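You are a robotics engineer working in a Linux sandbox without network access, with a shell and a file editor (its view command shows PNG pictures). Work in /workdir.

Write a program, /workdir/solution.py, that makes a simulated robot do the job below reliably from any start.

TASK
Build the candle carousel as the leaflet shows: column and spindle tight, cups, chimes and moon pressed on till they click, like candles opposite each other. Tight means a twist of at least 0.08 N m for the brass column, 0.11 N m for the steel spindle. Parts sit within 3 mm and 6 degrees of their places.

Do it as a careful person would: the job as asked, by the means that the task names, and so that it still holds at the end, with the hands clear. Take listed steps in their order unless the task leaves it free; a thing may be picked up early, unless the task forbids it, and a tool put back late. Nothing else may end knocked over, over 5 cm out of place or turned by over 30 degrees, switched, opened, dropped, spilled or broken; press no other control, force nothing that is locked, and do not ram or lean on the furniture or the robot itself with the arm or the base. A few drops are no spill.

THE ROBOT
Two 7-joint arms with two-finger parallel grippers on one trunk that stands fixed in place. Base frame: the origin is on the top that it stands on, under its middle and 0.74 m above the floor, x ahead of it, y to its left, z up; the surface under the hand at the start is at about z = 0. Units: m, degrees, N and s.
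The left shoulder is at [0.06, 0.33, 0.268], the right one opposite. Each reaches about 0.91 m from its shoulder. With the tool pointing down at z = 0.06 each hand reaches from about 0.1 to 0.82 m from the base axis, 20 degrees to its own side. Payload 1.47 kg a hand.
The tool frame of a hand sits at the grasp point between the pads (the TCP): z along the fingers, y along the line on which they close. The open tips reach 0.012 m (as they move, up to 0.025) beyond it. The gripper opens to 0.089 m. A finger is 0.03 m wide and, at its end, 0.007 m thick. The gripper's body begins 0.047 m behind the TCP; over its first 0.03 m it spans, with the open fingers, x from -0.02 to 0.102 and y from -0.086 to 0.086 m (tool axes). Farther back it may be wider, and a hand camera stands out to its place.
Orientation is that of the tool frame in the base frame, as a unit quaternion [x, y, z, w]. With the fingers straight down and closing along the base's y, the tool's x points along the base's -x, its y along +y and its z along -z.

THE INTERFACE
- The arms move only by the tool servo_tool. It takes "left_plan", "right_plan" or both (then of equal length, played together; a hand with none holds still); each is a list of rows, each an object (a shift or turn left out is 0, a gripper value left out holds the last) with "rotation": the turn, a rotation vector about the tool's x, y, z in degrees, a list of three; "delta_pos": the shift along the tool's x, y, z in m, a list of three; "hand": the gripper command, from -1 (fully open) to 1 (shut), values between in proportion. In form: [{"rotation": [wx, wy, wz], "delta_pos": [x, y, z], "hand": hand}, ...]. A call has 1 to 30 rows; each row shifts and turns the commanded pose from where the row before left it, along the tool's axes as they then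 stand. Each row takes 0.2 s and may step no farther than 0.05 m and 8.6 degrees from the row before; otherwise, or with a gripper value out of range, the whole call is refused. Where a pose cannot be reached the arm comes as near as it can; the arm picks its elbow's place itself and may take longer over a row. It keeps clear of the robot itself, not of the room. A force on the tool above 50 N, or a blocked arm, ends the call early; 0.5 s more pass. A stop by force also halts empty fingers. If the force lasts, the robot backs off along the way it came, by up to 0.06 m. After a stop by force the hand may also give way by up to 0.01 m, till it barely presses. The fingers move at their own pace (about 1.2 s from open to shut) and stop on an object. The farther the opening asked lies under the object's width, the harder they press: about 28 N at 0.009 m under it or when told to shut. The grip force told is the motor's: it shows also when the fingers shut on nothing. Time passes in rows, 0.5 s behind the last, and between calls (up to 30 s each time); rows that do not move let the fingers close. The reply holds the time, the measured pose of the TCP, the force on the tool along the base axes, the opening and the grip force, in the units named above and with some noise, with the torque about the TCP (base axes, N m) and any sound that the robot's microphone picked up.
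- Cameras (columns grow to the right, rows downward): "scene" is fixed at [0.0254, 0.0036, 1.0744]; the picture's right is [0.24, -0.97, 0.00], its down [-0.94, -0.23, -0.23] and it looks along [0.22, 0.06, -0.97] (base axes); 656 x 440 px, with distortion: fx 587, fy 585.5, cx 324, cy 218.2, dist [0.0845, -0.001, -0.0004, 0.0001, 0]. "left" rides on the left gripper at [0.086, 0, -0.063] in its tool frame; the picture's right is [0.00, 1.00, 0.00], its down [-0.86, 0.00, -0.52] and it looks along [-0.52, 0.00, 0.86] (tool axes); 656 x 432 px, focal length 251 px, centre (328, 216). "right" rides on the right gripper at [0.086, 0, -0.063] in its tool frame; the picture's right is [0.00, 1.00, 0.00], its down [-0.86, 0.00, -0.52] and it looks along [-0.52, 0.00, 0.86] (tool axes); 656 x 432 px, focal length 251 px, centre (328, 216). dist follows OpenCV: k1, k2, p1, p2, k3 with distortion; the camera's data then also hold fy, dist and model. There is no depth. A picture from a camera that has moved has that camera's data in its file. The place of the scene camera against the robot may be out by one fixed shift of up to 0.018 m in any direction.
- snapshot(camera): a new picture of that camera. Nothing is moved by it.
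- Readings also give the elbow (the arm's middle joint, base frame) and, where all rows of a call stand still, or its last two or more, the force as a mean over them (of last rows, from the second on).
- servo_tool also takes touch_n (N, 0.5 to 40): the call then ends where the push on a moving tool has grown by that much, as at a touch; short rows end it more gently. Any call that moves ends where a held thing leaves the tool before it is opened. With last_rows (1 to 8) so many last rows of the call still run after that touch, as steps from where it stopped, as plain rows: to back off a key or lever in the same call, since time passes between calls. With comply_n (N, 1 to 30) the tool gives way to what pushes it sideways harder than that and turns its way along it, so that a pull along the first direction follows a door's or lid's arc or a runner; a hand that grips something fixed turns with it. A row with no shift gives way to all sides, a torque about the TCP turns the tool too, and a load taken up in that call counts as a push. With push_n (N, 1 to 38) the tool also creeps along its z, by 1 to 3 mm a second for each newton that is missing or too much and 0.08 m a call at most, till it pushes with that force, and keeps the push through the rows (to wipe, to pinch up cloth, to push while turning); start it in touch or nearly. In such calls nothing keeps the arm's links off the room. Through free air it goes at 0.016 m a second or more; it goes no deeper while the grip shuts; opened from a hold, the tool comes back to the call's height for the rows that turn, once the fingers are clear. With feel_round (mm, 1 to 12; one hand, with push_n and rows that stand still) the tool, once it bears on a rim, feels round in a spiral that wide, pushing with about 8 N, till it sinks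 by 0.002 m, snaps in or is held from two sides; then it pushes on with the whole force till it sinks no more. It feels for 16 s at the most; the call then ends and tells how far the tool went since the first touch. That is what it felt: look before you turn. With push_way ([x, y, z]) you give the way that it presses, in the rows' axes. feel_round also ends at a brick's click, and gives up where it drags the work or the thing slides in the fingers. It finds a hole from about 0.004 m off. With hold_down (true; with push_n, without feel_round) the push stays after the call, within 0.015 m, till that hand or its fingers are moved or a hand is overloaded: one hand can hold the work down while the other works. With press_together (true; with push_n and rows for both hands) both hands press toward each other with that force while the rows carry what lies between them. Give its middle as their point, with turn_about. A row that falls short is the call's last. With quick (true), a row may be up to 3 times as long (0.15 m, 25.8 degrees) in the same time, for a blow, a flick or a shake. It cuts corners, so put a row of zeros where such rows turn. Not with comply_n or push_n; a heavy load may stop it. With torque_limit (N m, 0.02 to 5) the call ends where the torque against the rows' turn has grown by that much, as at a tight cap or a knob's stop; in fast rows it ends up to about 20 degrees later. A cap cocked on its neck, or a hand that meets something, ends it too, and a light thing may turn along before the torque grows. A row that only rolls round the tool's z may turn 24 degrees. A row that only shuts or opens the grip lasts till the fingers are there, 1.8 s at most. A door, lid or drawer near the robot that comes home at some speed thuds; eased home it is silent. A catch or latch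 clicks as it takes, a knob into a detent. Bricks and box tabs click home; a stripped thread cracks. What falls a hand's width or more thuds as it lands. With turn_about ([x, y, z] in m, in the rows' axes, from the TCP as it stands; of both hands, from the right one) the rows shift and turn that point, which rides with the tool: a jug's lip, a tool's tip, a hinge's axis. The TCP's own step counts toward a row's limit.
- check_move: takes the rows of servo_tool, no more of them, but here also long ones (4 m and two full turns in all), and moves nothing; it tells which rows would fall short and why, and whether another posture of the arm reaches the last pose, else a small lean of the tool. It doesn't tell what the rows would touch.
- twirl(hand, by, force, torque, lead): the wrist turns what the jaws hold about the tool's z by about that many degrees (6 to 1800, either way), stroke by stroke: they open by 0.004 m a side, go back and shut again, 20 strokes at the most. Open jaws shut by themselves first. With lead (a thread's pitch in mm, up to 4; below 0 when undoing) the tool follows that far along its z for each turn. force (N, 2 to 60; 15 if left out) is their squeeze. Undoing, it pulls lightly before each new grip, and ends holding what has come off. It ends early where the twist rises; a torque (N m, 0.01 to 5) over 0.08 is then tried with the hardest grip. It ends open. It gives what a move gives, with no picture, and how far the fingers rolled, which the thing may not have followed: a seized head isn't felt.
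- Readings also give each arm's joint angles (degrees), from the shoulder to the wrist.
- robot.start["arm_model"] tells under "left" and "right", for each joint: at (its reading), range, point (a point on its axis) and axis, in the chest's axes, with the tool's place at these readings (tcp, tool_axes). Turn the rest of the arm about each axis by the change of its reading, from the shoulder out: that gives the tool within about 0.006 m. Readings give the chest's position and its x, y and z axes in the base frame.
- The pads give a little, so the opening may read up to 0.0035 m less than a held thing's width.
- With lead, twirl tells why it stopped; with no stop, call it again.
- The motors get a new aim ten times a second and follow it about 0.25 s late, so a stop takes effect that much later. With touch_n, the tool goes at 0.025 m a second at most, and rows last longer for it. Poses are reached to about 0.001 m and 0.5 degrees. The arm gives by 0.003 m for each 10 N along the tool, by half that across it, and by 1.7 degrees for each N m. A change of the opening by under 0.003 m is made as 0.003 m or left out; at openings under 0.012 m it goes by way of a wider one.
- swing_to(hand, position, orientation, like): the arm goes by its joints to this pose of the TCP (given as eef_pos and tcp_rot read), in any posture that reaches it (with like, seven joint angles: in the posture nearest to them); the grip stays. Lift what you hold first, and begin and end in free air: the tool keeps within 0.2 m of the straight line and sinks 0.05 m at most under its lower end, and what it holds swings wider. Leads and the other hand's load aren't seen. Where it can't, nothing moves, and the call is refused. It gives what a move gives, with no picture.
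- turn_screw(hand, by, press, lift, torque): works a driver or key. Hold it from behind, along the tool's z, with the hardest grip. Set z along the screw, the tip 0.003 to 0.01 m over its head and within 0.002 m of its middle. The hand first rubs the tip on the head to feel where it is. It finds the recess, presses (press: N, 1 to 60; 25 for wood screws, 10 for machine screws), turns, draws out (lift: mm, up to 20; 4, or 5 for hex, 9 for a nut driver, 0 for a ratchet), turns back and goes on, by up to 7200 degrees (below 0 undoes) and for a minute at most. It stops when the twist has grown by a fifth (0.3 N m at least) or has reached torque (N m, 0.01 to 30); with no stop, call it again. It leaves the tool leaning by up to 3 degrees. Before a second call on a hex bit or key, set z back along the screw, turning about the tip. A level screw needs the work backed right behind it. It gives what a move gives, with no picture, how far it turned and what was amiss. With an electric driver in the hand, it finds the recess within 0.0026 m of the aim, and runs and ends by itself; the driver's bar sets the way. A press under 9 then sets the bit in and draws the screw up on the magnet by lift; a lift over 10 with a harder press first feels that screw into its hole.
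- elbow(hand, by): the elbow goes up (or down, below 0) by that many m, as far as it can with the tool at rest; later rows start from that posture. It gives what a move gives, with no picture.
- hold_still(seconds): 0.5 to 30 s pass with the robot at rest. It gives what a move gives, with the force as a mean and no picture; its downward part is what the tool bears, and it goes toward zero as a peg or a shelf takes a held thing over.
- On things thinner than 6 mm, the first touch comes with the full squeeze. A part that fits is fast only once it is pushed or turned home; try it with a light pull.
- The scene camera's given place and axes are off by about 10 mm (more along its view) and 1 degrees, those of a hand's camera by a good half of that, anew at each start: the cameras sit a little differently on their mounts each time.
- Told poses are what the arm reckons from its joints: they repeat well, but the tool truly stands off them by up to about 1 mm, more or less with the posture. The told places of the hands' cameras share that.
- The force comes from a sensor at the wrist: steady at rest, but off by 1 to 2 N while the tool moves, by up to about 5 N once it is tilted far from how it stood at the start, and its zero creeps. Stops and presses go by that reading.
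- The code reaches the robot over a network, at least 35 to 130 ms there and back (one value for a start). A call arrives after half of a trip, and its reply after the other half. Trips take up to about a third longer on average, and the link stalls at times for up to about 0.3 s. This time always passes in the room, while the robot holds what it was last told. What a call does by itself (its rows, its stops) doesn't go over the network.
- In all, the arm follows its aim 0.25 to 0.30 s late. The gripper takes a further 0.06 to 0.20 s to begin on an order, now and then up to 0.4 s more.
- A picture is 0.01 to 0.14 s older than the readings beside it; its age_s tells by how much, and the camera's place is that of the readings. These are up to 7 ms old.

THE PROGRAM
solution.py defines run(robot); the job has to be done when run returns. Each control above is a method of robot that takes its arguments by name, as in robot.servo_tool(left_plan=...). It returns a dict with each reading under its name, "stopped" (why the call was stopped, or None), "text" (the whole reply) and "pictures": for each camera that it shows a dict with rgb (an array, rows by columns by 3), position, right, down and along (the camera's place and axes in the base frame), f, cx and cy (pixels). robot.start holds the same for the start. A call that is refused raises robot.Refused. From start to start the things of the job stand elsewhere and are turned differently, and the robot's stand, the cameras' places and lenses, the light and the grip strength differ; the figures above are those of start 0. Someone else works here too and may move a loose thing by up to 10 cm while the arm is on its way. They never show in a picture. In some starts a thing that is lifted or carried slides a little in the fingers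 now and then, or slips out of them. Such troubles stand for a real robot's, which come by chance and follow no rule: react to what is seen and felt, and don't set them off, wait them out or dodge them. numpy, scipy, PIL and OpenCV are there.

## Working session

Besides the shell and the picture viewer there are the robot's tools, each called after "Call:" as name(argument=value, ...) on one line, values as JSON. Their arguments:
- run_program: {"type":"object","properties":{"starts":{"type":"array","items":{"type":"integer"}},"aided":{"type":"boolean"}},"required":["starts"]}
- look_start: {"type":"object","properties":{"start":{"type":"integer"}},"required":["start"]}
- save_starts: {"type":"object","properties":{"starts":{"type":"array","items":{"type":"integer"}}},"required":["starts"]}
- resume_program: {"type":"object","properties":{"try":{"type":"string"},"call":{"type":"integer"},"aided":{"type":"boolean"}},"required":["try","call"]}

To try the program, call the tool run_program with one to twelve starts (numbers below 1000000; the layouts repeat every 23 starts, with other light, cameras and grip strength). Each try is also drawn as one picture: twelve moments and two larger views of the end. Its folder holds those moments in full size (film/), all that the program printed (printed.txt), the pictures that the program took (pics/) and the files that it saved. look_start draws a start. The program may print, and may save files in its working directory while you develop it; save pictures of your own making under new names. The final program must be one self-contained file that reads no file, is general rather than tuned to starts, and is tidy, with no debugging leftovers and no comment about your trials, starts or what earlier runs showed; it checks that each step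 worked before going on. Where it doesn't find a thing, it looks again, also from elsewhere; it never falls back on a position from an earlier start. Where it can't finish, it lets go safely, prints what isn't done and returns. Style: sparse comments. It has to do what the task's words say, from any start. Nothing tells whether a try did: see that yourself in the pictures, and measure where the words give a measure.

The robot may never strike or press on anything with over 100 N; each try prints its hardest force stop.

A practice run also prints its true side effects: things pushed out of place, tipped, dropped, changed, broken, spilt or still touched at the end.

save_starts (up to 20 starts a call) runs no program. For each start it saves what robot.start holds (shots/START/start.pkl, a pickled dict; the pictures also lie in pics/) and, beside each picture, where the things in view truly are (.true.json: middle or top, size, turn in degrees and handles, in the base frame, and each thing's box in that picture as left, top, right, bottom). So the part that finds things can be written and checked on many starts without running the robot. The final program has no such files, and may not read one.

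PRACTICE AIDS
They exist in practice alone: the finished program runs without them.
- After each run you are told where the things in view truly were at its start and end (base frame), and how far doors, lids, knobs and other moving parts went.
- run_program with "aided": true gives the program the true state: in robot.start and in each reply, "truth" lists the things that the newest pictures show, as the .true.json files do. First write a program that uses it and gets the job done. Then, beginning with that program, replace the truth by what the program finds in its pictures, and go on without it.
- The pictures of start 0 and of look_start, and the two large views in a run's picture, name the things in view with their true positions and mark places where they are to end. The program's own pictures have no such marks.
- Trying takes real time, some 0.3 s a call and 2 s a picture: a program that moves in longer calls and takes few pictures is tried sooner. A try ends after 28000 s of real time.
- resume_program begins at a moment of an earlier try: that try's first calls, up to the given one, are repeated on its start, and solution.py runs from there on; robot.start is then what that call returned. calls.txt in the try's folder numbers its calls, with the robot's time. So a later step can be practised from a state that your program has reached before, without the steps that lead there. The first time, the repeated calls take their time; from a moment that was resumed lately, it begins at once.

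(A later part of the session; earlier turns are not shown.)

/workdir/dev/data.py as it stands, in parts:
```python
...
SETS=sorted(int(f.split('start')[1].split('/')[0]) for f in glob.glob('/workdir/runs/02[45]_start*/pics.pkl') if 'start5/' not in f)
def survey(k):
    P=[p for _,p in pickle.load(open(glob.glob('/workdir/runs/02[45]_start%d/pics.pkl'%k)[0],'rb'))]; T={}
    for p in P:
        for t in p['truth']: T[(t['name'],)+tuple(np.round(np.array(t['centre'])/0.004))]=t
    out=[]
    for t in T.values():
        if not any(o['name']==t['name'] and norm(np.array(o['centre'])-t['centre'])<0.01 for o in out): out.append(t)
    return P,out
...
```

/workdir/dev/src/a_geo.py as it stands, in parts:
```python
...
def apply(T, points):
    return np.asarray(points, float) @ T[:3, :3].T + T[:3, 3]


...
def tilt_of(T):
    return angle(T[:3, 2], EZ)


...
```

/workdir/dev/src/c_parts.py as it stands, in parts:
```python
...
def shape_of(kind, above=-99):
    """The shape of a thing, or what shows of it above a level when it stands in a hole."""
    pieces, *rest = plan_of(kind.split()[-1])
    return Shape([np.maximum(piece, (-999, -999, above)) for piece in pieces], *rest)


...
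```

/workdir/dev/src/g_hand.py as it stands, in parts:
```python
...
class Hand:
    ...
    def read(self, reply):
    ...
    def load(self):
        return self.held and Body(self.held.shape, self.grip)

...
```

```bash
cd /workdir && cat dev/src/g_hand.py dev/src/h_find.py
```

```text
# ---------------------------------------------------------------- the hands

CAMERA_TURN = Rotation.from_euler("zy", [90, -31.15], degrees=True).as_matrix()
CAMERA_PLACE = {"left": (0.0862, 0, -0.0639), "right": (0.0862, 0, -0.0617)}
WIDE = 0.0887


class Trouble(Exception):
    """A step that didn't work."""


class Hand:
    def __init__(self, cell, name, model):
        self.cell, self.name = cell, name
        self.arm = Arm(model, shift(*cell.robot.start["chest position"]))
        self.camera = frame(CAMERA_TURN, CAMERA_PLACE[name])
        self.mount = Pose(np.eye(4), spread(6, 0.7))
        self.held = self.grip = self.aim = None

    @property
    def other(self):
        return self.cell.hands[OTHER[self.name]]

    def read(self, reply):
        def reading(what):
            return np.array(reply[f"{self.name}_{what}"])

        self.q, self.opening = reading("joint angles"), float(reading("opening"))
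        self.T = frame(Rotation.from_quat(reading("tcp_rot")).as_matrix(), reading("eef_pos"))
        self.moment = reading("moment")
        self.force = np.array(reply.get(f"{self.name}_mean force", reading("contact_force")))
        if self.aim is None or apart(self.aim, self.T)[0] > 0.005:
            self.aim = self.T
        if self.held:
            self.held.T = self.T @ self.grip

    def gripper(self):
        return Body(gripper_shape(round(self.opening / MM)), self.T)

    def load(self):
        return self.held and Body(self.held.shape, self.grip)

    def rows(self, rows, **options):
        return self.cell.call("servo_tool", **{f"{self.name}_plan": rows}, **options)

    def row_to(self, T):
        """One row, as finely as the arm takes it."""
        step = untwist(inv(self.aim) @ T)
        by, about = step[:3].round(4), np.degrees(step[3:]).round(1)
        self.aim = self.aim @ twist(np.r_[by, np.radians(about)])
        return {"delta_pos": by.tolist(), "rotation": about.tolist()}

    def line(self, target, step=0.04, degrees=8, rest=0, **options):
        """Moves straight to the target; tells whether the move was stopped on the way."""
        poses = steps(self.aim, target, step, degrees)
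        poses += [None] * rest
        for i in range(0, len(poses), 30):
            reply = self.rows([{} if T is None else self.row_to(T) for T in poses[i:i + 30]], **options)
            if reply["stopped"] or "push_n" in options:
                self.aim = self.T
            if reply["stopped"] and not options:
                raise Trouble(f"the {self.name} hand was stopped: {reply['stopped']}")
            if reply["stopped"]:
                return True
        return False

    def move(self, by, **options):
        return self.line(moved(self.aim, by), **options)

    def jaws(self, opening):
        self.rows([{"hand": float(np.clip(1 - 2 * opening / WIDE, -1, 1))}])

    def swing(self, q):
        self.aim = self.arm.pose(q)[0]
        try:
            reply = self.cell.call("swing_to", hand=self.name, position=self.aim[:3, 3].tolist(), like=q.tolist(),
                                   orientation=Rotation.from_matrix(self.aim[:3, :3]).as_quat().tolist())
        except self.cell.robot.Refused:
            self.aim = self.T
            return False
        if reply["stopped"]:
            self.aim = self.T
            raise Trouble(f"the {self.name} hand was stopped: {reply['stopped']}")
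        return True

    def glide(self, goal):
        """Joint-wise straight to the goal, in as many swings as keep the tool near its chords."""
        path = self.arm.pose(np.linspace(self.q, goal, 13))[:, :3, 3]
        bulge = norm(np.cross(path - path[0], unit(path[-1] - path[0] + 1e-6))).max()
        sag = min(path[0, 2], path[-1, 2]) - path[:, 2].min()
        if bulge < 0.16 and sag < 0.035 and self.swing(goal):
            return True
        middle = (self.q + goal) / 2
        return np.abs(goal - self.q).max() > 12 and self.glide(middle) and self.glide(goal)

    def travel(self, postures, space=None):
        """Goes to the first of the postures to which there is a free way; tells whether there was one."""
        space = space or Space(self)
        for _, goal in postures[:3]:
            for route in itertools.islice(space.routes(self.q, goal, self.opening, self.load()), 2):
                start = self.q
                if all(self.glide(q) for q in route):
                    return True
                if np.abs(self.q - start).max() > 2:
                    break
        return False

    def snap(self):
        view = View(self.cell.robot.snapshot(camera=self.name)["pictures"][self.name], self.mount)
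        view.tool = view.told @ inv(self.camera)
        place = shift(0, self.opening / 2, tip_of(self.opening))
        view.fingers = [Body(shape_of("finger"), view.tool @ turn(EZ, a) @ place) for a in (0, 180)]
        view.gripper = Body(gripper_shape(round(self.opening / MM), camera=False), view.tool)
        view.screens = [self.other.gripper()]
        view.screens += [Body(Balls(h.arm.balls(h.q)[0], BALL_RADIUS), np.eye(4)) for h in (self, self.other)]
        if self.held:
            self.held.T = view.tool @ self.grip
        return view

    def calibrate(self, view):
        """Finds where the camera sits on the hand from the dark outline of the fingers."""
        lines = []
        for finger in view.fingers:
            index, trust = view.contour(finger, most=140)
            lines.append(view.lines(finger, index[(trust == 1) & (finger.shape.at[index, 2] > -0.025)]))
        local, _, normal = map(np.vstack, zip(*lines))
        guesses = np.array(list(itertools.product(np.arange(-0.022, 0.023, 0.002), repeat=3)))
        uv, light = view.pixels(local - guesses[:, None]), np.log(view.rgb.mean(2) + 8)
        contrast = np.clip(view.sample(uv + 4 * normal, light) - view.sample(uv - 4 * normal, light), 0, 0.7)
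        self.mount.T = self.mount.T @ shift(*guesses[contrast.mean(1).argmax()])
        fit([(view, finger) for finger in view.fingers], reaches=(6, 4, 3, 2, 1.5), only=[self.mount])
        return min(agreement(view, finger)[0] for finger in view.fingers)


# ---------------------------------------------------------------- finding things

# Weights on log red, green and blue by which each material stands out from wood.
TINTS = {"brass": (-2.8, 5.6, -2.8), "copper": (3.3, -4.3, 1), "purple": (2, -4, 2), "black": (-2, -1, 2),
         "pale": (-5.5, -2.2, 5.5), "dull": (0, 0, -3.5), "pine": (-4, 6, 0), "paper": (-2.5, 0.5, 2.5)}


class Search:
    """Looks for things of one material in several views."""

    def __init__(self, views, material, screens=()):
        self.views, self.rng, self.images = views, np.random.default_rng(0), []
        weights = np.float32([TINTS[material], TINTS["pale"], (1, 1, 1)])
        for view in views:
            image = cv2.transform(np.log(cv2.GaussianBlur(view.rgb, (0, 0), 0.5) + 8), weights)
            image[view.covered(screens)] = np.nan
            self.images.append(image)

    def near(self, point, most=5):
        """The same search in the closest views that show the point."""
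        ball = point + 0.015 * SIGHTS[None, ::20]
        shown = [i for i in range(len(self.views)) if np.isfinite(self.tint(i, ball)).mean() > 0.4]
        shown = sorted(shown, key=lambda i: norm(self.views[i].camera()[:3, 3] - point))[:most]
        search = copy.copy(self)
        search.views, search.images = [self.views[i] for i in shown], [self.images[i] for i in shown]
        return search

    def sample(self, i, local):
        uv = self.views[i].pixels(local).astype(np.float32)
        return cv2.remap(self.images[i], uv[..., 0], uv[..., 1], cv2.INTER_LINEAR, borderValue=(np.nan,) * 3)

    def tint(self, i, points):
        return self.sample(i, apply(inv(self.views[i].camera()), points))[..., 0]

    def score(self, shape, poses, width):
        """How well the shape's outline parts the material from its surroundings in each of the poses."""
        points, normals, lengths = shape.silhouettes
        pairs = np.concatenate([points - width * normals, points + width * normals], 1).astype(np.float32)
        total = np.zeros(len(poses))
        for i, view in enumerate(self.views):
            T = (inv(view.camera()) @ poses).astype(np.float32)
            middle = T[:, :3, :3] @ shape.middle + T[:, :3, 3]
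            sight = ((-middle[:, None] @ T[:, :3, :3])[:, 0] @ SIGHTS.T).argmax(1)
            seen = self.sample(i, pairs[sight] @ T[:, :3, :3].transpose(0, 2, 1) + T[:, None, :3, 3])
            step = np.subtract(*np.split(seen, 2, 1))
            contrast = np.clip(step[..., 0], -0.3, 1)
            if shape.radius < 0.06:
                # Metal also shows glints and dark reflections.
                other = np.minimum(1, np.maximum(step[..., 1], np.abs(step[..., 2])))
                contrast += np.maximum(0, np.where(contrast > -0.3, 0.7 * other - contrast, 0))
            total += np.nan_to_num(contrast - 0.3).mean(1) * lengths[sight] * np.minimum(1, 0.3 / norm(middle))
        return total

    def climb(self, shape, poses, sigma, width, lines, rounds=7):
        """The best of the poses that are unlike each other, each improved by random steps of sigma that shrink."""
        poses, kept = poses[np.argsort(-self.score(shape, poses, width))[:40 * lines]], []
        size = min(shape.radius, 0.06)
        marks = np.c_[poses[:, :3, :3] @ shape.middle + poses[:, :3, 3], size * poses[:, :3, 2],
                      size * poses[:, :3, 0] * shape.turned]
        for i in range(len(poses)):
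            if len(kept) < lines and (not kept or norm(marks[kept] - marks[i]).min() > 0.4 * size):
                kept.append(i)
        poses = poses[kept]
        for scale in np.geomspace(1, 0.25, rounds):
            step = self.rng.normal(size=(len(poses), 36, 6)) * sigma * scale * self.rng.random((len(poses), 36, 1))
            step[:, 0] = 0
            tries = jogged(np.repeat(poses, 36, 0), shape.middle, step.reshape(-1, 6))
            scores = self.score(shape, tries, width * scale ** 0.7).reshape(-1, 36)
            poses, best = tries[36 * np.arange(len(poses)) + scores.argmax(1)], scores.max(1)
        return poses[np.argsort(-best)], np.sort(best)[::-1]

    def standing(self, shape, xs, ys, yaws=(0,)):
        """Likely poses of a large thing that stands on the table."""
        grid = np.array(list(itertools.product(np.arange(*xs, 0.014), np.arange(*ys, 0.014), yaws)))
        poses = np.tile(np.eye(4), (len(grid), 1, 1))
        poses[:, :3, :3], poses[:, :2, 3] = Rotation.from_euler("z", grid[:, 2:], degrees=True).as_matrix(), grid[:, :2]
        return self.climb(shape, poses, spread((10, 10, 0), (0, 0, 3)), 0.012, lines=6)[0]

    def seeds(self, floor, xs, ys):
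        """Places in the area where the views agree that the material shows, the clearest first."""
        grid = np.stack(np.meshgrid(np.arange(*xs, 0.005), np.arange(*ys, 0.005), [0.0]), -1)[:, :, 0]
        grid[..., 2] = floor(grid)
        heights = np.array([0.005, 0.014, 0.03, 0.055])
        points = np.vstack([grid + height * EZ for height in heights]).astype(np.float32)
        total, count = np.zeros(points.shape[:2]), np.zeros(points.shape[:2])
        for view, image in zip(self.views, self.images):
            tint = image[..., 0]
            if np.isnan(tint[::8, ::8]).all():
                continue
            usual = np.nanmedian(tint[::8, ::8])
            small = np.clip(np.nan_to_num(tint[2::4, 2::4] - usual) * 30 + 128, 0, 255).astype(np.uint8)
            usual = usual + (cv2.resize(cv2.medianBlur(small, 25).astype(np.float32), tint.shape[::-1]) - 128) / 30
            local = apply(inv(view.camera()), points)
            uv = view.pixels(local).astype(np.float32)
            shown = cv2.remap(np.clip(tint - usual, 0.1, 0.8), uv[..., 0], uv[..., 1], cv2.INTER_LINEAR, borderValue=np.nan)
            weight = ~np.isnan(shown) * np.minimum(1, 0.35 / norm(local)) ** 2
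            total += np.nan_to_num(np.log(10 * shown)) * weight
            count += weight
        levels = np.array([cv2.GaussianBlur(level ** 3, (0, 0), 1.0) for level in np.split(total / (count + 0.7), 4)])
        clear = levels.max(0)
        peaks = (clear == cv2.dilate(clear, np.ones((7, 7), np.uint8))) & (clear > 0.25)
        return (grid[peaks] + heights[levels.argmax(0)[peaks], None] * EZ)[np.argsort(-clear[peaks])]

    def lying(self, kind, seed, floor):
        """Likely shapes and poses of a part at the seed: upright, in a hole, in its other rests, and leaning."""
        whole, level, found = shape_of(kind), KINDS[kind][2], []
        downs, share = whole.rests
        ways = [(whole, True, 0, 1), (whole, False, 0, 2), (whole, False, 0.4, 1)]
        if level and floor(seed) > 0.016:
            ways.append((shape_of(kind, level), True, 0, 1))
        for shape, upright, scatter, keep in ways:
            n = (600 if shape.turned else 200) // (1 + upright)
            down = unit(downs[self.rng.choice(len(downs), n, p=share) * (not upright)] + scatter * self.rng.normal(size=(n, 3)))
            tilts = Rotation.from_rotvec(unit(np.cross(down, -EZ) + (1e-9, 0, 0)) * np.radians(angle(down, -EZ))[:, None])
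            poses = np.tile(np.eye(4), (n, 1, 1))
            poses[:, :3, :3] = (Rotation.from_euler("z", self.rng.uniform(0, 7, (n, 1))) * tilts).as_matrix()
            inner = (shape.middle + shape.skin[self.rng.integers(len(shape.skin), size=n)]) / 2
            poses[:, :3, 3] = seed + 0.004 * self.rng.normal(size=(n, 3)) - (poses[:, :3, :3] @ inner[:, :, None])[..., 0]
            poses[:, 2, 3] -= hovering(shape, poses, floor)
            sigma = spread((6, 6, 5), 20) if scatter else spread((6, 6, 0), (0, 0, 20) if upright else (6, 6, 20))
            poses, scores = self.climb(shape, poses, sigma, 0.004, 3 * keep)
            found += [(score, shape, T) for score, T in zip(scores[:keep], poses)]
        return [(shape, T) for score, shape, T in found if score > max(0, 0.65 * max(f[0] for f in found))]

    def spun(self, shape, T):
        """Likely poses that come of T by a good turn about one of the shape's own axes."""
        axes = T[:3, :3].T[self.rng.integers(3 if shape.turned else 2, size=400)]
        step = np.c_[0.003 * self.rng.normal(size=(400, 3)), axes * self.rng.uniform(0.5, 5.8, (400, 1))]
        poses = jogged(np.tile(T, (400, 1, 1)), shape.skin.mean(0), step)
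        return self.climb(shape, poses, spread(4, 20), 0.003, 8)[0][:3]

    def parted(self, body, others):
        """The share of the body's outline along which the material ends."""
        shares = []
        for i, view in enumerate(self.views):
            index, trust = view.contour(body, others, 140)
            if (trust == 1).sum() > 5:
                local, _, normal = view.lines(body, index[trust == 1])
                across = np.c_[normal, np.zeros(len(normal))] * 0.002
                inside, outside = self.sample(i, np.stack([local - across, local + across]))[..., 0]
                shares += list(np.clip((inside - outside) / 0.4, 0, 1)[np.isfinite(inside - outside)])
        return np.sum(shares) / (len(shares) + 10)


def jogged(poses, pivot, steps):
    """Each pose shifted, and turned about its point pivot, along the base's axes."""
    out = poses.copy()
    out[:, :3, :3] = Rotation.from_rotvec(steps[:, 3:]).as_matrix() @ poses[:, :3, :3]
    out[:, :3, 3] += steps[:, :3] + (poses[:, :3, :3] - out[:, :3, :3]) @ pivot
    return out


def hovering(shape, poses, floor):
    """How high the shape is above what lies under it."""
    corners = shape.skin[::1 + len(shape.skin) // 80] @ poses[:, :3, :3].transpose(0, 2, 1) + poses[:, None, :3, 3]
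    return (corners[..., 2] - floor(corners)).min(1)
```

```bash
cd /workdir && cat dev/src/i_scene.py
```

```text
# ---------------------------------------------------------------- what is where

def slab(xs, ys, zs, spacing=400):
    return Body(Solid([block(xs, ys, zs)], spacing), np.eye(4))


def rating(views, body, others=(), tolerance=0.8):
    """How well the body's outline lies on edges in the views (0 to 1), and how many full views that rests on."""
    found = np.array([agreement(view, body, others, tolerance) for view in views]).reshape(-1, 2)
    reach = np.array([norm(view.camera()[:3, 3] - body.middle()) for view in views])
    weight = np.minimum(1, found[:, 1] / 50) * np.minimum(1, 0.3 / reach) ** 2
    return found[:, 0] @ weight / (weight.sum() + 1e-9), weight.sum()


class Part(Body):
    def __init__(self, kind, T, shape=None):
        super().__init__(shape or shape_of(kind), T)
        self.kind, self.merit, self.fitted, self.lost = kind, 0.0, False, False

    def refit(self, views, others, mm=3, degrees=5, reaches=(4, 3, 2, 1.5, 1.5)):
        self.first, self.sigma = self.T.copy(), spread(mm, degrees * np.array([1, 1, 1 if self.shape.turned else 1e-3]))
        fit([(view, self) for view in views], others, reaches, 140, only=[self])
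        self.sigma = None


class Scene:
    def __init__(self):
        self.parts, self.boards, self.base = [], [], None
        self.room = [slab((-300, 900), (-900, 900), (-50, 0)), slab((-120, 85), (-60, 60), (0, 135), 12),
                     slab((-110, 25), (-30, 30), (0, 900), 40)]
        self.wall = slab((-900, 900), (455, 900), (0, 1500))
        self.leaflet = self.easel(shift(0.46), 400)
        self.clutter = [slab((100, 550), (-500, 455), (0, 110), 60)]

    @property
    def fixtures(self):
        return [*self.room, self.wall, self.leaflet, *self.boards, *self.clutter]

    @staticmethod
    def easel(T, half):
        return Body(Solid([np.vstack([block((-1, 260), (-half, half), (0,)), block((145, 150), (-half, half), (260,))])], 30), T)

    def floor(self, points):
        """Height of the surface under each point."""
        height = np.zeros(points.shape[:-1])
        for board in self.boards:
            height[(np.abs(apply(inv(board.T), points)[..., :2]) < (0.145, 0.12)).all(-1)] = 0.018
        if self.base:
            height[norm(points[..., :2] - self.base.T[:2, 3]) < 0.075] = 0.014
        return height

    def locate_wall(self, views):
        """The side wall is where wood on the table meets paler plaster above it."""
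        search, ys = Search(views, "paper"), np.arange(0.42, 0.85, 0.004)
        foot = np.stack(np.meshgrid(np.linspace(0.15, 0.7, 24), ys, [0.0]), -1)[:, :, 0]
        steps = [search.tint(i, foot + 0.012 * EZ) - search.tint(i, foot - 0.012 * EY) for i in range(len(views))]
        steps = np.clip(np.hstack(steps), -0.3, 0.8)
        step = np.nansum(steps, 1) / (np.isfinite(steps).sum(1) + 10)
        if step.max() > 0.2:
            self.wall = slab((-900, 900), (ys[step > 0.8 * step.max()].mean() / MM - 6, 1000), (0, 1500))
        return step.max()

    def locate_base(self, views):
        search = Search(views, "black", [self.leaflet])
        base = Part("base", search.standing(shape_of("base"), (0.12, 0.52), (-0.3, 0.25))[0])
        base.sigma = spread((8, 8, 0.01), 0.01)
        fit([(view, base) for view in views], reaches=(6, 4, 3), only=[base])
        search, yaws = Search(views, "brass"), np.arange(0, 90, 1.5)
        pins = np.array([apply(base.T @ turn(EZ, yaw + 45), circle(0.058, 0.019, n=4)) for yaw in yaws])
        glint = np.hstack([search.tint(i, pins) for i in range(len(views))])
        base.T = base.T @ turn(EZ, yaws[np.nansum(np.abs(glint - np.nanmedian(glint)).clip(max=1), 1).argmax()])
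        return base

    def locate_fixtures(self, views):
        """Finds the base, the boards and the leaflet, and with them where the cameras truly sit."""
        base, pine = self.locate_base(views), Search(views, "pine")
        things = [Body(shape_of("board"), pine.standing(shape_of("board"), (0.2, 0.47), ys)[0])
                  for ys in ((0.03, 0.5), (-0.55, -0.05))]
        things += [Body(shape_of("leaflet"), Search(views, "paper").standing(shape_of("leaflet"), (0.42, 0.62), (-0.3, 0.3))[0]), base]
        for thing in things:
            thing.first, thing.sigma = thing.T.copy(), spread((10, 10, 0.2), (0.03, 0.03, 3))
        fit([(view, thing) for view in views for thing in (*things, *view.fingers)], reaches=(9, 6, 4, 3, 2, 1.5), most=140)
        self.things = things
        self.boards = [Body(Solid([block((-145, 145), (-120, 120), (0, 18))], 12), thing.T) for thing in things[:2]]
        self.leaflet, self.base, self.clutter = self.easel(things[2].T, 213), base, []
        self.parts.append(base)

    def missing(self):
        return [kind for kind, (_, count, _) in KINDS.items()
                if sum(part.kind == kind and not part.lost for part in self.parts) < count]

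    def solids(self):
        return [*self.boards, self.leaflet, *(part for part in self.parts if not part.lost)]

    def judge(self, search, kind, shape, T):
        """A part of the kind fitted to the views from T, with its merit."""
        part, others = Part(kind, T, shape), self.solids()
        part.refit(search.views, others, (4, 4, 2), 6, (4, 2.5, 1.5))
        merit, weight = rating(search.views, part, others)
        gap = abs(hovering(shape, part.T[None], self.floor)[0])
        parted = search.parted(part, others)
        part.dbg = merit, weight, parted, gap * 1000, tilt_of(part.T)
        part.merit = merit * min(1, parted / 0.5) * weight / (weight + 0.2)
        part.merit += 0.03 * (tilt_of(part.T) < 8) - min(0.1, 20 * max(0, gap - 0.002))
        return part

    def match(self, search, kinds, seed, known=None):
        """The likeliest part at the seed; one that is known already is also tried turned about."""
        tries = [(kind, *guess) for kind in kinds for guess in search.lying(kind, seed, self.floor)]
        if known:
            tries += [(known.kind, shape_of(known.kind), T) for T in search.spun(shape_of(known.kind), known.T)]
        best = max([*(self.judge(search, *guess) for guess in tries), *[known] * bool(known)], key=merit_of, default=None)
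        if best and best.merit > 0.4 and best is not known and best.shape is shape_of(best.kind):
            over = jogged(best.T[None], best.shape.skin.mean(0), np.r_[0, 0, 0, np.pi * best.T[:3, 0]][None])[0]
            best = max(best, self.judge(search, best.kind, best.shape, over), key=merit_of)
        return best

    def taken(self, point, margin):
        return any(part.shape.depth(apply(inv(part.T), point)).min() < margin for part in self.parts if not part.lost)

    def identify(self, views):
        """Looks in the views for every part that is missing."""
        def wanted(seed):
            return [kind for kind in self.missing() if KINDS[kind][0] == material and not self.taken(seed, 0.004)]

        def accept(part, least):
            self.log.append((material, seed, [(part.kind, round(part.merit, 2), np.round(part.dbg, 2))], part.merit))
            if part.merit > least and part.kind in wanted(part.middle()):
                self.parts.append(part)

        for material in dict.fromkeys(KINDS[kind][0] for kind in self.missing()):
            search, doubtful = Search(views, material, [self.leaflet, self.wall, *self.room[1:]]), []
            for seed in search.seeds(self.floor, (-0.03, 0.66), (-0.6, self.wall.shape.corners[:, 1].min()))[:25]:
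                part = self.match(search.near(seed), wanted(seed), seed)
                if part:
                    accept(part, 0.66)
                    doubtful.append([seed, part])
            for attempt in range(3):
                doubtful = sorted((pair for pair in doubtful if wanted(pair[0])), key=lambda pair: -pair[1].merit)
                for pair in doubtful[:(6, 3, 3)[attempt]]:
                    seed, part = pair
                    if wanted(seed):
                        pair[1] = self.match(search.near(seed), wanted(seed), seed, part if part.kind in wanted(seed) else None) or part
                        accept(pair[1], 0.62)
            for seed, part in sorted(doubtful, key=lambda pair: -pair[1].merit):
                accept(part, 0.38)


def merit_of(part):
    return part.merit
```

```bash
cd /workdir && cat dev/ex/h.py dev/ex/e2.py dev/build.py dev/off.py dev/t_det.py dev/det.sh dev/vdet.py dev/lib.py; ls runs | tail -30; ls dev/v | head -50
```

```text
import pickle,time,os,traceback
np.set_printoptions(precision=2,suppress=True,linewidth=200)
MOUNT={'right':twist(np.r_[-4.09,-2.4,-8.64,0.42,8.84,-1.61]*MM),'left':twist(np.r_[6.25,-0.44,4.59,6.4,7.9,2.3]*MM)}
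S0=pickle.load(open('/workdir/shots/0/start.pkl','rb'))
def pr(T): return '%s yaw %.1f tilt %.1f'%(T[:3,3]*1000,yaw_of(T),tilt_of(T))
class Rec:
    def __init__(s,robot): s.r=robot; s.Refused=robot.Refused; s.start={**S0,**robot.start}; s.log=[]; s.pics=[]; s.n=0; s.last=robot.start; s.tag=''
    def __getattr__(s,name):
        def f(**k):
            s.n+=1
            try: r=getattr(s.r,name)(**k)
            except s.r.Refused as e: print('REFUSED',name,str(e)[:60],np.round(k.get('like',0)),np.round(s.last.get(k.get('hand','')+'_joint angles',0))); raise
            if name=='snapshot':
                p=dict(r['pictures'][k['camera']]); p['reply']={a:v for a,v in s.last.items() if a not in('pictures','text','arm_model')}; p['cam']=k['camera']; p['truth']=r.get('truth'); s.pics.append((s.tag,p)); s.truth=r.get('truth')
            else:
                s.last=r; s.log.append((s.n,name,k,{a:b for a,b in r.items() if a!='pictures'}))
                for l in r['text'].split('\n'):
                    if 'sound' in l or 'heard' in l or 'click' in l or 'thud' in l: print('   #%d'%s.n,l)
            return r
        return f
def box(xs,ys,zs,sp=12): return Body(Solid([block(xs,ys,zs)],sp),np.eye(4))
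ROUND=spread((3,3,2),(2,2,0.01)); ANY=spread((3,3,2),(2,2,6)); FIX=spread((1,1,0.5),(0.2,0.2,0.5)); FIXR=spread((1,1,0.5),(0.2,0.2,0.01))
BASE=upright((0.2594,0.0705,0.0),-33.8)
class X:
    def __init__(s,robot):
        s.robot=Rec(robot); s.hands={h:Hand(s,h,S0['arm_model'][h]) for h in HANDS}; s.L,s.R=s.hands['left'],s.hands['right']
        for h in HANDS: s.hands[h].mount=Pose(MOUNT[h])
        s.boards=[box((170,470),(225,465),(0,18)),box((150,440),(-320,-92),(0,18))]
        s.fixtures=[box((-300,900),(-900,900),(-50,0),400),*s.boards,box((-120,85),(-60,60),(0,135)),box((-110,25),(-30,30),(0,900),40),box((-900,900),(540,600),(0,1500),400),
                    Body(Solid([np.vstack([block((485,),(-235,215),(0,)),block((640,),(-235,215),(270,)),block((760,),(-235,215),(0,))])],30),np.eye(4))]
        s.parts=[]; s.p={}
        if 'left_eef_pos' not in robot.start: s.call('hold_still',seconds=0.5)
        else:
            for h in s.hands.values(): h.read(robot.start)
    def add(s,name,T,sig):
        b=Body(shape_of(name.rstrip('0123456789')),T,sig); s.parts.append(b); s.p[name]=b; return b
    def call(s,name,**k):
        r=getattr(s.robot,name)(**k)
        for h in s.hands.values(): h.read(r)
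        return r
    def say(s,h,tag=''):
        r=s.robot.last; extra=[l for l in r['text'].split('\n') if l and not l.startswith(('left_','right_','time','chest')) and 'joints allow' not in l]
        e=' | '.join(extra).replace('the force on the tool changed by as much as was asked','TOUCH').replace("the commanded pose now lies on the row's line, as far along as the tool got",'').replace('the commanded pose is now the measured one','=')
        print('#%d t%.0f'%(s.robot.n,r['time']),tag,h.name[0],h.T[:3,3]*1000,'d',(h.T[:3,3]-h.aim[:3,3])*1000,'F',h.force,'M',h.moment*1000,'o %.1f'%(h.opening*1000),e[:300])
    def true(s,name):
        for t in s.robot.truth or []:
            if name in t['name']: print('   true',t['name'],t['centre'],t['yaw'],t['tilt'],t['foot_top_z'])
    def snap(s,h,tag=''):
        s.robot.tag=tag; v=h.snap(); v.error.sigma=spread(0.3,0.08); return v
    def go(s,h,*poses,skip=()):
        sp=Space(h,skip); g=sp.tool(poses[0],h.opening,h.load()); ps=sp.postures(poses,h.q)
        if g<0 or not ps or not h.travel(ps,sp): raise Trouble('no way %s gap %.3f postures %d'%(pr(poses[0]),g,len(ps)))
    def eye(s,h,target,dist,R,down=20):
        C=R@h.camera; ray=C[:3,:3]@unit([0,-np.tan(np.radians(down)),1]); return moved(R,np.array(target)-dist*ray-C[:3,3])
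    def save(s):
        pickle.dump(s.robot.pics,open('pics.pkl','wb')); pickle.dump(s.robot.log,open('log.pkl','wb'))
        pickle.dump(({n:(b.T,b.sigma) for n,b in s.p.items()},{n:([k for k,b in s.p.items() if b is h.held],h.grip) for n,h in s.hands.items()}),open('state.pkl','wb'))
    def restore(s,n):
        import glob; P,H=pickle.load(open(glob.glob('/workdir/runs/%03d_*/state.pkl'%n)[0],'rb'))
        for k,(T,sig) in P.items(): s.add(k,T,sig)
        for n,(k,g) in H.items():
            if k: s.hands[n].held=s.p[k[0]]; s.hands[n].grip=g
    def fit(s,vs,bs,**k):
        for b in bs: b.first=b.T.copy()
        fit([(v,b) for v in vs for b in bs],[*s.boards,*s.parts],**k)
    def locate(s,h,b,yaws,dist=0.15,lean=0,down=12):
        vs=[]
        for yaw in yaws: s.go(h,s.eye(h,apply(b.T,b.shape.middle),dist,pointing(yaw,lean),down=down)); vs.append(s.snap(h,'find'))
        s.fit(vs,[b]); print('found',pr(b.T),['%.2f'%agreement(v,b,s.boards)[0] for v in vs]); return vs
    def take(s,h,b,G,opening,back=0.05,lift=0.08,shut=0):
        h.jaws(opening*MM); s.go(h,G@shift(0,0,-back),G,moved(G,(0,0,lift))); h.line(G,step=0.012,rest=2); s.say(h,'at'); v=s.snap(h,'pre')
        h.jaws(shut*MM); s.say(h,'shut'); v=s.snap(h,'shut'); g=inv(v.tool)@b.T; h.held,h.grip=b,g
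        h.move((0,0,0.02),step=0.005); h.move((0,0,lift-0.02),rest=2); v=s.snap(h,'held'); sig=b.sigma; b.sigma=sig/4; s.fit([v],[b],reaches=(4,3,2,1.5)); b.sigma=sig; h.grip=inv(v.tool)@b.T
        print('grip',g[:3,3]*1000,'->',untwist(inv(g)@h.grip)*np.r_[[1000]*3,[57.3]*3],'%.2f'%agreement(v,b)[0])
    def portrait(s,h,looks=((0,0),(50,0),(-40,45),(20,-70)),at=(0.3,0,0.36)):
        """held part shown to the other hand: (yaw about its axis, tilt of its underside toward the camera)"""
        o=h.other; b=h.held; side=1 if h.name=='left' else -1; at=np.array(at)
        try:
            s.go(h,moved(pointing(-90*side,0),at+(0,0.12*side,0)))
            o.jaws(WIDE); s.go(o,s.eye(o,at,0.19,pointing(90*side,62),down=0))
        except Trouble as e: print(e); return
        for yaw,tilt in looks:
            Rt=turn(EZ,-90*side)@turn(EY,-tilt)@turn(EZ,yaw)@DOWN
            T=moved(Rt,at-apply(Rt@h.grip,b.shape.middle))
            try: s.go(h,T)
            except Trouble as e: print(e); continue
            s.snap(o,'portrait'); s.robot.pics[-1][1]['part']=b.T.copy(); s.snap(h,'own'); s.robot.pics[-1][1]['part']=b.T.copy()
        s.go(o,moved(pointing(60*side,20),(0.3,-0.24*side,0.3)))
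    def hover(s,h,goal,host,up):
        b=h.held; T=moved(goal,(0,0,up))@inv(h.grip); s.go(h,moved(T,(0,0,0.02)),T,goal@inv(h.grip))
        h.line(T,step=0.01,rest=2); v=s.snap(h,'over'); v.error.sigma=None; H0=host[0].T.copy(); sig=b.sigma; b.sigma=sig/6
        s.fit([v],[b,*host],reaches=(4,3,2,1.5,1.5)); b.sigma=sig; h.grip=inv(v.tool)@b.T
        goal=host[0].T@inv(H0)@goal; print('host',pr(host[0].T),'part-goal',(b.T[:3,3]-goal[:3,3])*1000,'%.1f'%apart(goal,b.T)[1],['%.2f'%agreement(v,o,s.parts)[0] for o in (b,*host)])
        return moved(goal@inv(h.grip),h.T[:3,3]-v.tool[:3,3])
    def press(s,h,T,up,over=0.003,touch=5,step=0.0015):
        h.line(moved(T,(0,0,up)),step=0.005,rest=2); h.line(moved(T,(0,0,-over)),step=step,touch_n=touch); s.say(h,'touch'); print('   left to go',(h.T[:3,3]-T[:3,3])*1000)
    def roll(s,h,deg,lead=0,step=24,rest=0,tag='roll',**k):
        q0=h.q[6]; r=h.line(h.aim@turn(EZ,deg/2)@shift(0,0,lead*MM*deg/720),degrees=step,**k) if abs(deg)>170 else False
        if abs(deg)>170: deg/=2
        r=r or h.line(h.aim@turn(EZ,deg)@shift(0,0,lead*MM*deg/360),degrees=step,rest=rest,**k)
        if tag: s.say(h,tag+' q7 %.0f>%.0f'%(q0,h.q[6]))
        return r
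    def release(s,h,opening,up=0.06):
        h.jaws(opening*MM); s.say(h,'open'); b=h.held; h.held=None; h.move((0,0,up),step=0.015); return b
def run(robot):
    x=X(robot); t=time.time()
    try: main(x,x.L,x.R)
    except Exception as e: print('ERR',repr(e),[(f.name,f.lineno) for f in traceback.extract_tb(e.__traceback__)][1:7])
    finally: x.save(); print('calls',x.robot.n,'wall %.0f cpu %.0f'%(time.time()-t,time.process_time()))
def watch(x,h,at,yaws,dist=0.2,leans=(62,50,40)):
    h.jaws(WIDE)
    for d in (dist,dist+0.04,dist+0.08):
      for lean in leans:
        for yaw in yaws:
            T=x.eye(h,at,d,pointing(yaw,lean),down=15); sp=Space(h)
            if sp.tool(T,h.opening)>0.012 and h.travel(sp.postures([T],h.q),sp): print('watch',d,lean,yaw); return
    raise Trouble('no watch')
def shove(x,h,T,most=38,step=0.0018,snap=None,n=20,say=1):
    """down along -z, holding the measured place sideways"""
    f0=h.force.copy(); A=h.aim
    for i in range(n):
        e=T[:3,3]-h.T[:3,3]; f=h.force-f0; e=0.5*e+f*0.14*MM; e[2]=-step
        h.aim=A; h.move(e,rest=2); A=moved(A,e); h.aim=A
        done=x.robot.last.get('heard') or h.force[2]-f0[2]>most
        if done or i%say==0: print('   z %.1f'%((h.T[2,3]-T[2,3])*1000),'xy',(h.T[:2,3]-T[:2,3])*1000,'F',(h.force-f0).round(1),'M',h.moment*1000,'o %.1f'%(h.opening*1000))
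        if snap is not None and i%2: x.snap(snap,'push')
        if done: break
    h.line(moved(h.T,(0,0,0.0005)),step=0.005,rest=2); x.say(h,'relaxed')
def gap(h,T,skip=(),opening=None):
    return Space(h,skip).tool(T,opening or h.opening,h.load())*1000
def feed(x,h,T,most=3,step=0.002,rest=0,until=-0.003):
    f0=h.force.copy(); A=h.aim; out=[]
    for i in range(30):
        e=T[:3,3]-h.T[:3,3]; f=h.force-f0; f[np.abs(f)<0.7]=0; e=0.8*e+f*0.14*MM; e[2]=-step
        h.aim=A; h.move(e,rest=rest); A=moved(A,e); h.aim=A; d=(h.T[:3,3]-T[:3,3])*1000; f=h.force-f0
        out.append('%.1f(%.1f %.1f|%.1f %.1f %.1f)'%(d[2],d[0],d[1],*f))
        if f[2]>most or d[2]<until*1000: break
    print('  ',' '.join(out)); return d[2]
def corner(T,cx,cz,lean,flip=False):
    """tool with its lowest pad corner at (cx,cz) of the part; lean>0 toward +x"""
    s=1 if lean>0 else -1
    return T@shift(cx*MM,0,cz*MM)@turn(EY,lean)@shift(-s*0.015,0,0.0245)@pointing(0 if flip else 180)
LOOKS=((0.32,0.04,20),(0.30,0.04,110),(0.33,0.24,80),(0.30,0.27,0),(0.45,0.27,0),(0.40,0.2,-60),(0.24,0.2,170),(0.11,0.16,160),(0.15,0.46,170))
def main(x,L,R):
    x.boards=[]; x.fixtures=[box((-300,900),(-900,900),(-50,0),400),box((100,550),(-500,500),(0,110),60),box((-120,85),(-60,60),(0,135)),box((-110,25),(-30,30),(0,900),40),box((-900,900),(560,600),(0,1500),400),
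        Body(Solid([np.vstack([block((470,),(-400,300),(0,)),block((630,),(-400,300),(270,)),block((760,),(-400,300),(0,))])],30),np.eye(4))]
    x.fixtures[0].shape; x.parts=[]
    x.go(L,moved(pointing(-30,0),(0.3,0.33,0.3)))
    for h,side in ((R,-1),(L,1)):
        for i,(a,b,yaw) in enumerate(LOOKS):
            if h is L and i>6: break
            try: x.go(h,x.eye(h,(a,b*side,0.02),0.27,pointing(-yaw*side),down=15))
            except Trouble as e: print(h.name,i,e); continue
            x.snap(h,'survey')
        x.go(h,moved(pointing(-30*side,0),(0.3,0.33*side,0.3)))
_run=run
def run(robot):
    global S0
    S0=robot.start; _run(robot)
import glob,sys
src=''.join(open(f).read() for f in sorted(glob.glob('/workdir/dev/src/*.py')))
for n in sys.argv[1:]: src+='\n\n'+open('/workdir/dev/ex/%s.py'%n).read()
compile(src,'solution.py','exec'); open('/workdir/solution.py','w').write(src); print(len(src.splitlines()),'lines')
exec(open('/workdir/dev/data.py').read())
class Fake:
    def __init__(s,k):
        s.start=pickle.load(open('/workdir/shots/%d/start.pkl'%k,'rb')); s.pic=None
    def snapshot(s,camera): return {'pictures':{camera:s.pic}}
class Mini:
    def __init__(s,k):
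        s.robot=Fake(k); s.hands={h:Hand(s,h,s.robot.start['arm_model'][h]) for h in HANDS}
def replay(cell,P):
    V=[]
    for p in P:
        for h in cell.hands.values(): h.read(p['reply'])
        cell.robot.pic=p; V.append(cell.hands[p['cam']].snap()); V[-1].name=p['cam']
    return V
exec(open('/workdir/dev/off.py').read())
NAME={'bell bar':'bar','rotor hub':'hub','rotor vane':'vane','candle cup':'cup','brass column':'column','steel spindle':'spindle','copper chime':'chime','purple spell candle':'purple candle','white spell candle':'white candle','carousel base':'base'}
def compare(parts,T):
    out=[]; used=set()
    for t in T:
        kind=NAME.get(t['name'],'moon'); c=[p for p in parts if p.kind==kind]
        p=min(c,key=lambda p:norm(p.middle()-t['centre']),default=None)
        if p is None or norm(p.middle()-t['centre'])>0.02: out.append('MISS %s %s'%(kind,np.array(t['centre'])*1000)); continue
        used.add(p); d=(apply(p.T,shape_of(kind).middle)-t['centre'])*1000
        if norm(d)>(3 if kind!='vane' else 5) or abs(tilt_of(p.T)-t['tilt'])>6: out.append('%s d%s tilt %.0f/%d m%.2f'%(kind,d.round(1),tilt_of(p.T),t['tilt'],getattr(p,'merit',0)))
    out+=['extra %s %s tilt %.0f m%.2f'%(p.kind,(p.middle()*1000).round(),tilt_of(p.T),p.merit) for p in parts if p not in used and not (p.kind in('moon','chime','column','spindle') and p.merit>0.6)]
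    return out
if __name__=='__main__':
  for k in eval(sys.argv[1]):
    c=Mini(k); P,T=survey(k); V=replay(c,P); t=time.process_time(); s=Scene(); s.log=[]
    for h in HANDS: c.hands[h].calibrate([v for v in V if v.name==h][0])
    s.locate_fixtures(V); w=s.locate_wall(V); t1=time.process_time()
    print(k,'base',(s.base.T[:2,3]-T[0]['centre'][:2])*1000,'yaw %.1f'%((yaw_of(s.base.T)-T[0]['yaw']+45)%90-45),'ratings',np.array([rating(V,b)[0] for b in s.things]),'wall %.0f (%.2f)'%(s.wall.shape.corners[:,1].min()*1000,w),'t %.1f'%(t1-t))
    if len(sys.argv)>2 and sys.argv[2]=='f': continue
    s.identify(V); print(k,'t %.1f'%(time.process_time()-t1),'missing',s.missing(),'|'.join(compare(s.parts,T)),'minmerit',sorted((round(float(p.merit),2),p.kind) for p in s.parts[1:])[:2],'reject %.2f'%max([l[3] for l in s.log if l[3] not in [getattr(p,'merit',0) for p in s.parts]],default=0))
    if len(sys.argv)>2:
        for l in s.log:
          if l[0] in sys.argv[2]: print('      ',l[0],(l[1]*1000).round(),' '.join('%s %.2f %s'%x for x in l[2]))
    pickle.dump([(p.kind,p.T) for p in s.parts],open('/workdir/dev/v/det%d.pkl'%k,'wb'))
export OMP_NUM_THREADS=1 OPENBLAS_NUM_THREADS=1; cd /workdir
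(python3 dev/t_det.py "SETS[:8]" > /tmp/a.txt 2>&1 & python3 dev/t_det.py "SETS[8:]" > /tmp/b.txt 2>&1; wait); cat /tmp/a.txt /tmp/b.txt | grep -v ratings | cut -c1-420
exec(open('/workdir/dev/off.py').read())
ims=[]
for k,at in eval(sys.argv[1]):
    c=Mini(k); P,T=survey(k); V=replay(c,P); s=Scene()
    for h in HANDS: c.hands[h].calibrate([v for v in V if v.name==h][0])
    s.locate_fixtures(V); at=np.array(at)/1000
    parts=[Part(n,T) for n,T in pickle.load(open('/workdir/dev/v/det%d.pkl'%k,'rb'))]
    vs=Search(V,'pale',[s.leaflet]).near(at).views
    for v in (vs+vs[-1:]*5)[:5]: ims.append(draw(v,parts,centre=v.project(at),half=48,scale=4,others=s.boards))
sheet(ims,'/workdir/dev/v/a.png',cols=5)
import glob,pickle,sys,time,json
for _f in sorted(glob.glob('/workdir/dev/src/*.py')): exec(compile(open(_f).read(),_f,'exec'))
sys.path.insert(0,'/workdir/dev')
from sheet import sheet
np.set_printoptions(precision=2,suppress=True,linewidth=200)
def draw(view,bodies,centre=None,half=60,scale=4,others=(),gamma=1.0,rot=True):
    c=view.project(apply(bodies[0].T,bodies[0].shape.middle)) if centre is None else np.array(centre,float)
    half=np.broadcast_to(half,2)
    o=np.round(c-half); M=np.array([[scale,0,-o[0]*scale],[0,scale,-o[1]*scale]],float)
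    im=cv2.warpAffine(view.rgb[:,:,::-1].copy(),M,(int(2*half[0]*scale),int(2*half[1]*scale)),flags=cv2.INTER_CUBIC)
    im=(255*np.clip(im/255,0,1)**gamma).astype(np.uint8)
    for b in bodies:
        idx,outer=view.contour(b,list(others)+list(bodies),500)
        if len(idx)==0: continue
        _,uv,n=view.lines(b,idx)
        for p,k in zip((uv-o)*scale,outer>0.5):
            if scale>2: cv2.circle(im,(int(p[0]*8),int(p[1]*8)),8,(255,0,0) if k else (0,160,0),-1,cv2.LINE_AA,3)
            elif 0<=p[0]<im.shape[1]-1 and 0<=p[1]<im.shape[0]-1: im[int(p[1]+.5),int(p[0]+.5)]=(255,0,0) if k else (0,200,0)
    return cv2.rotate(im,cv2.ROTATE_180) if rot else im
010_start0
011_start0
012_start0
013_start0
014_start0
015_start0
016_start0
017_start0
018_start0
019_start0
020_start0
021_start0
022_start0
023_start0
024_start0
024_start1
024_start2
024_start3
025_start10
025_start13
025_start14
025_start16
025_start17
025_start19
025_start20
025_start22
025_start4
025_start5
025_start6
025_start7
a.png
b.png
det0.pkl
det1.pkl
det10.pkl
det13.pkl
det14.pkl
det16.pkl
det17.pkl
det19.pkl
det2.pkl
det20.pkl
det22.pkl
det3.pkl
det4.pkl
det6.pkl
det7.pkl
sc0.png
sc12.png
sc18.png
sc6.png
```

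View /workdir/start0/pics/000_scene.png

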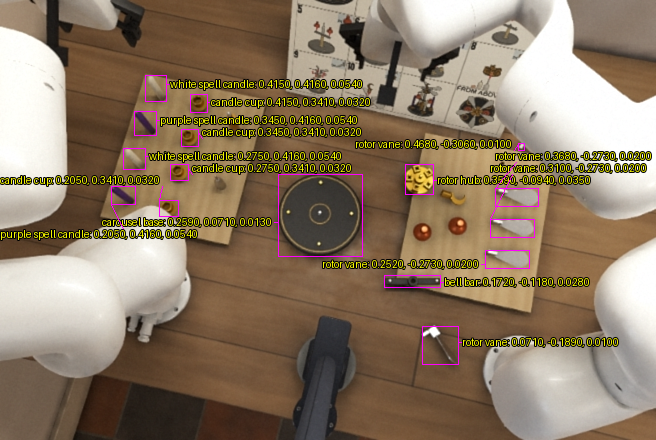

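```bash
cd /workdir && cat dev/data.py; python3 - <<'E'
exec(open('/workdir/dev/off.py').read())
for k in SETS:
    P,T=survey(k); D=pickle.load(open('/workdir/dev/v/det%d.pkl'%k,'rb'))
    if k in (0,1,4,16,17,19):
        print(k,'truth',[(np.round(np.array(t['centre'])*1000).astype(int).tolist(),round(t['tilt'])) for t in T if 'vane' in t['name']])
        print(k,'found',[(np.round(apply(M,shape_of(n).middle)*1000).astype(int).tolist(),round(tilt_of(M))) for n,M in D if n=='vane'])
E
```

```text
exec(open('/workdir/dev/lib.py').read())
SETS=sorted(int(f.split('start')[1].split('/')[0]) for f in glob.glob('/workdir/runs/02[45]_start*/pics.pkl') if 'start5/' not in f)
def survey(k):
    P=[p for _,p in pickle.load(open(glob.glob('/workdir/runs/02[45]_start%d/pics.pkl'%k)[0],'rb'))]; T={}
    for p in P:
        for t in p['truth']: T[(t['name'],)+tuple(np.round(np.array(t['centre'])/0.004))]=t
    out=[]
    for t in T.values():
        if not any(o['name']==t['name'] and norm(np.array(o['centre'])-t['centre'])<0.01 for o in out): out.append(t)
    return P,out
def pr(T): return '%s yaw %.1f tilt %.1f'%(T[:3,3]*1000,yaw_of(T),tilt_of(T))
0 truth [([71, -189, 10], 90), ([252, -273, 20], 3), ([310, -273, 20], 3), ([368, -273, 20], 3), ([468, -306, 10], 90)]
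0 found [([310, -273, 19], 2), ([252, -273, 18], 3), ([368, -273, 19], 2), ([71, -189, 9], 85), ([71, -189, 9], 84)]
1 truth [([196, -358, 14], 29), ([302, -323, 20], 3), ([360, -323, 20], 3), ([465, -387, 10], 90), ([477, -229, 18], 27)]
1 found [([476, -229, 17], 26), ([360, -323, 19], 3), ([302, -323, 19], 3), ([196, -359, 13], 29), ([196, -359, 13], 29)]
4 truth [([18, -204, 10], 90), ([252, -273, 20], 3), ([310, -273, 20], 3), ([368, -273, 20], 3), ([455, -267, 14], 29)]
4 found [([310, -273, 19], 2), ([252, -273, 19], 3), ([368, -273, 19], 2), ([455, -267, 13], 29), ([455, -267, 12], 29)]
16 truth [([28, -177, 10], 90), ([186, -311, 19], 1), ([310, -273, 20], 3), ([368, -273, 20], 3), ([426, -273, 20], 3)]
16 found [([310, -273, 19], 2), ([426, -273, 19], 3), ([368, -273, 19], 2), ([186, -311, 18], 2), ([186, -311, 18], 2)]
17 truth [([233, -393, 14], 29), ([487, -345, 14], 29), ([418, -423, 20], 3), ([476, -423, 20], 3), ([104, -465, 10], 90)]
17 found [([487, -346, 12], 30), ([418, -423, 19], 3), ([104, -464, 10], 91), ([476, -423, 19], 4), ([487, -346, 12], 30)]
19 truth [([208, -362, 14], 29), ([302, -323, 20], 3), ([360, -323, 20], 3), ([418, -323, 20], 3), ([520, -374, 6], 16)]
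19 found [([418, -323, 19], 4), ([303, -323, 19], 2), ([360, -323, 20], 3), ([208, -362, 13], 30), ([208, -362, 13], 29)]
```

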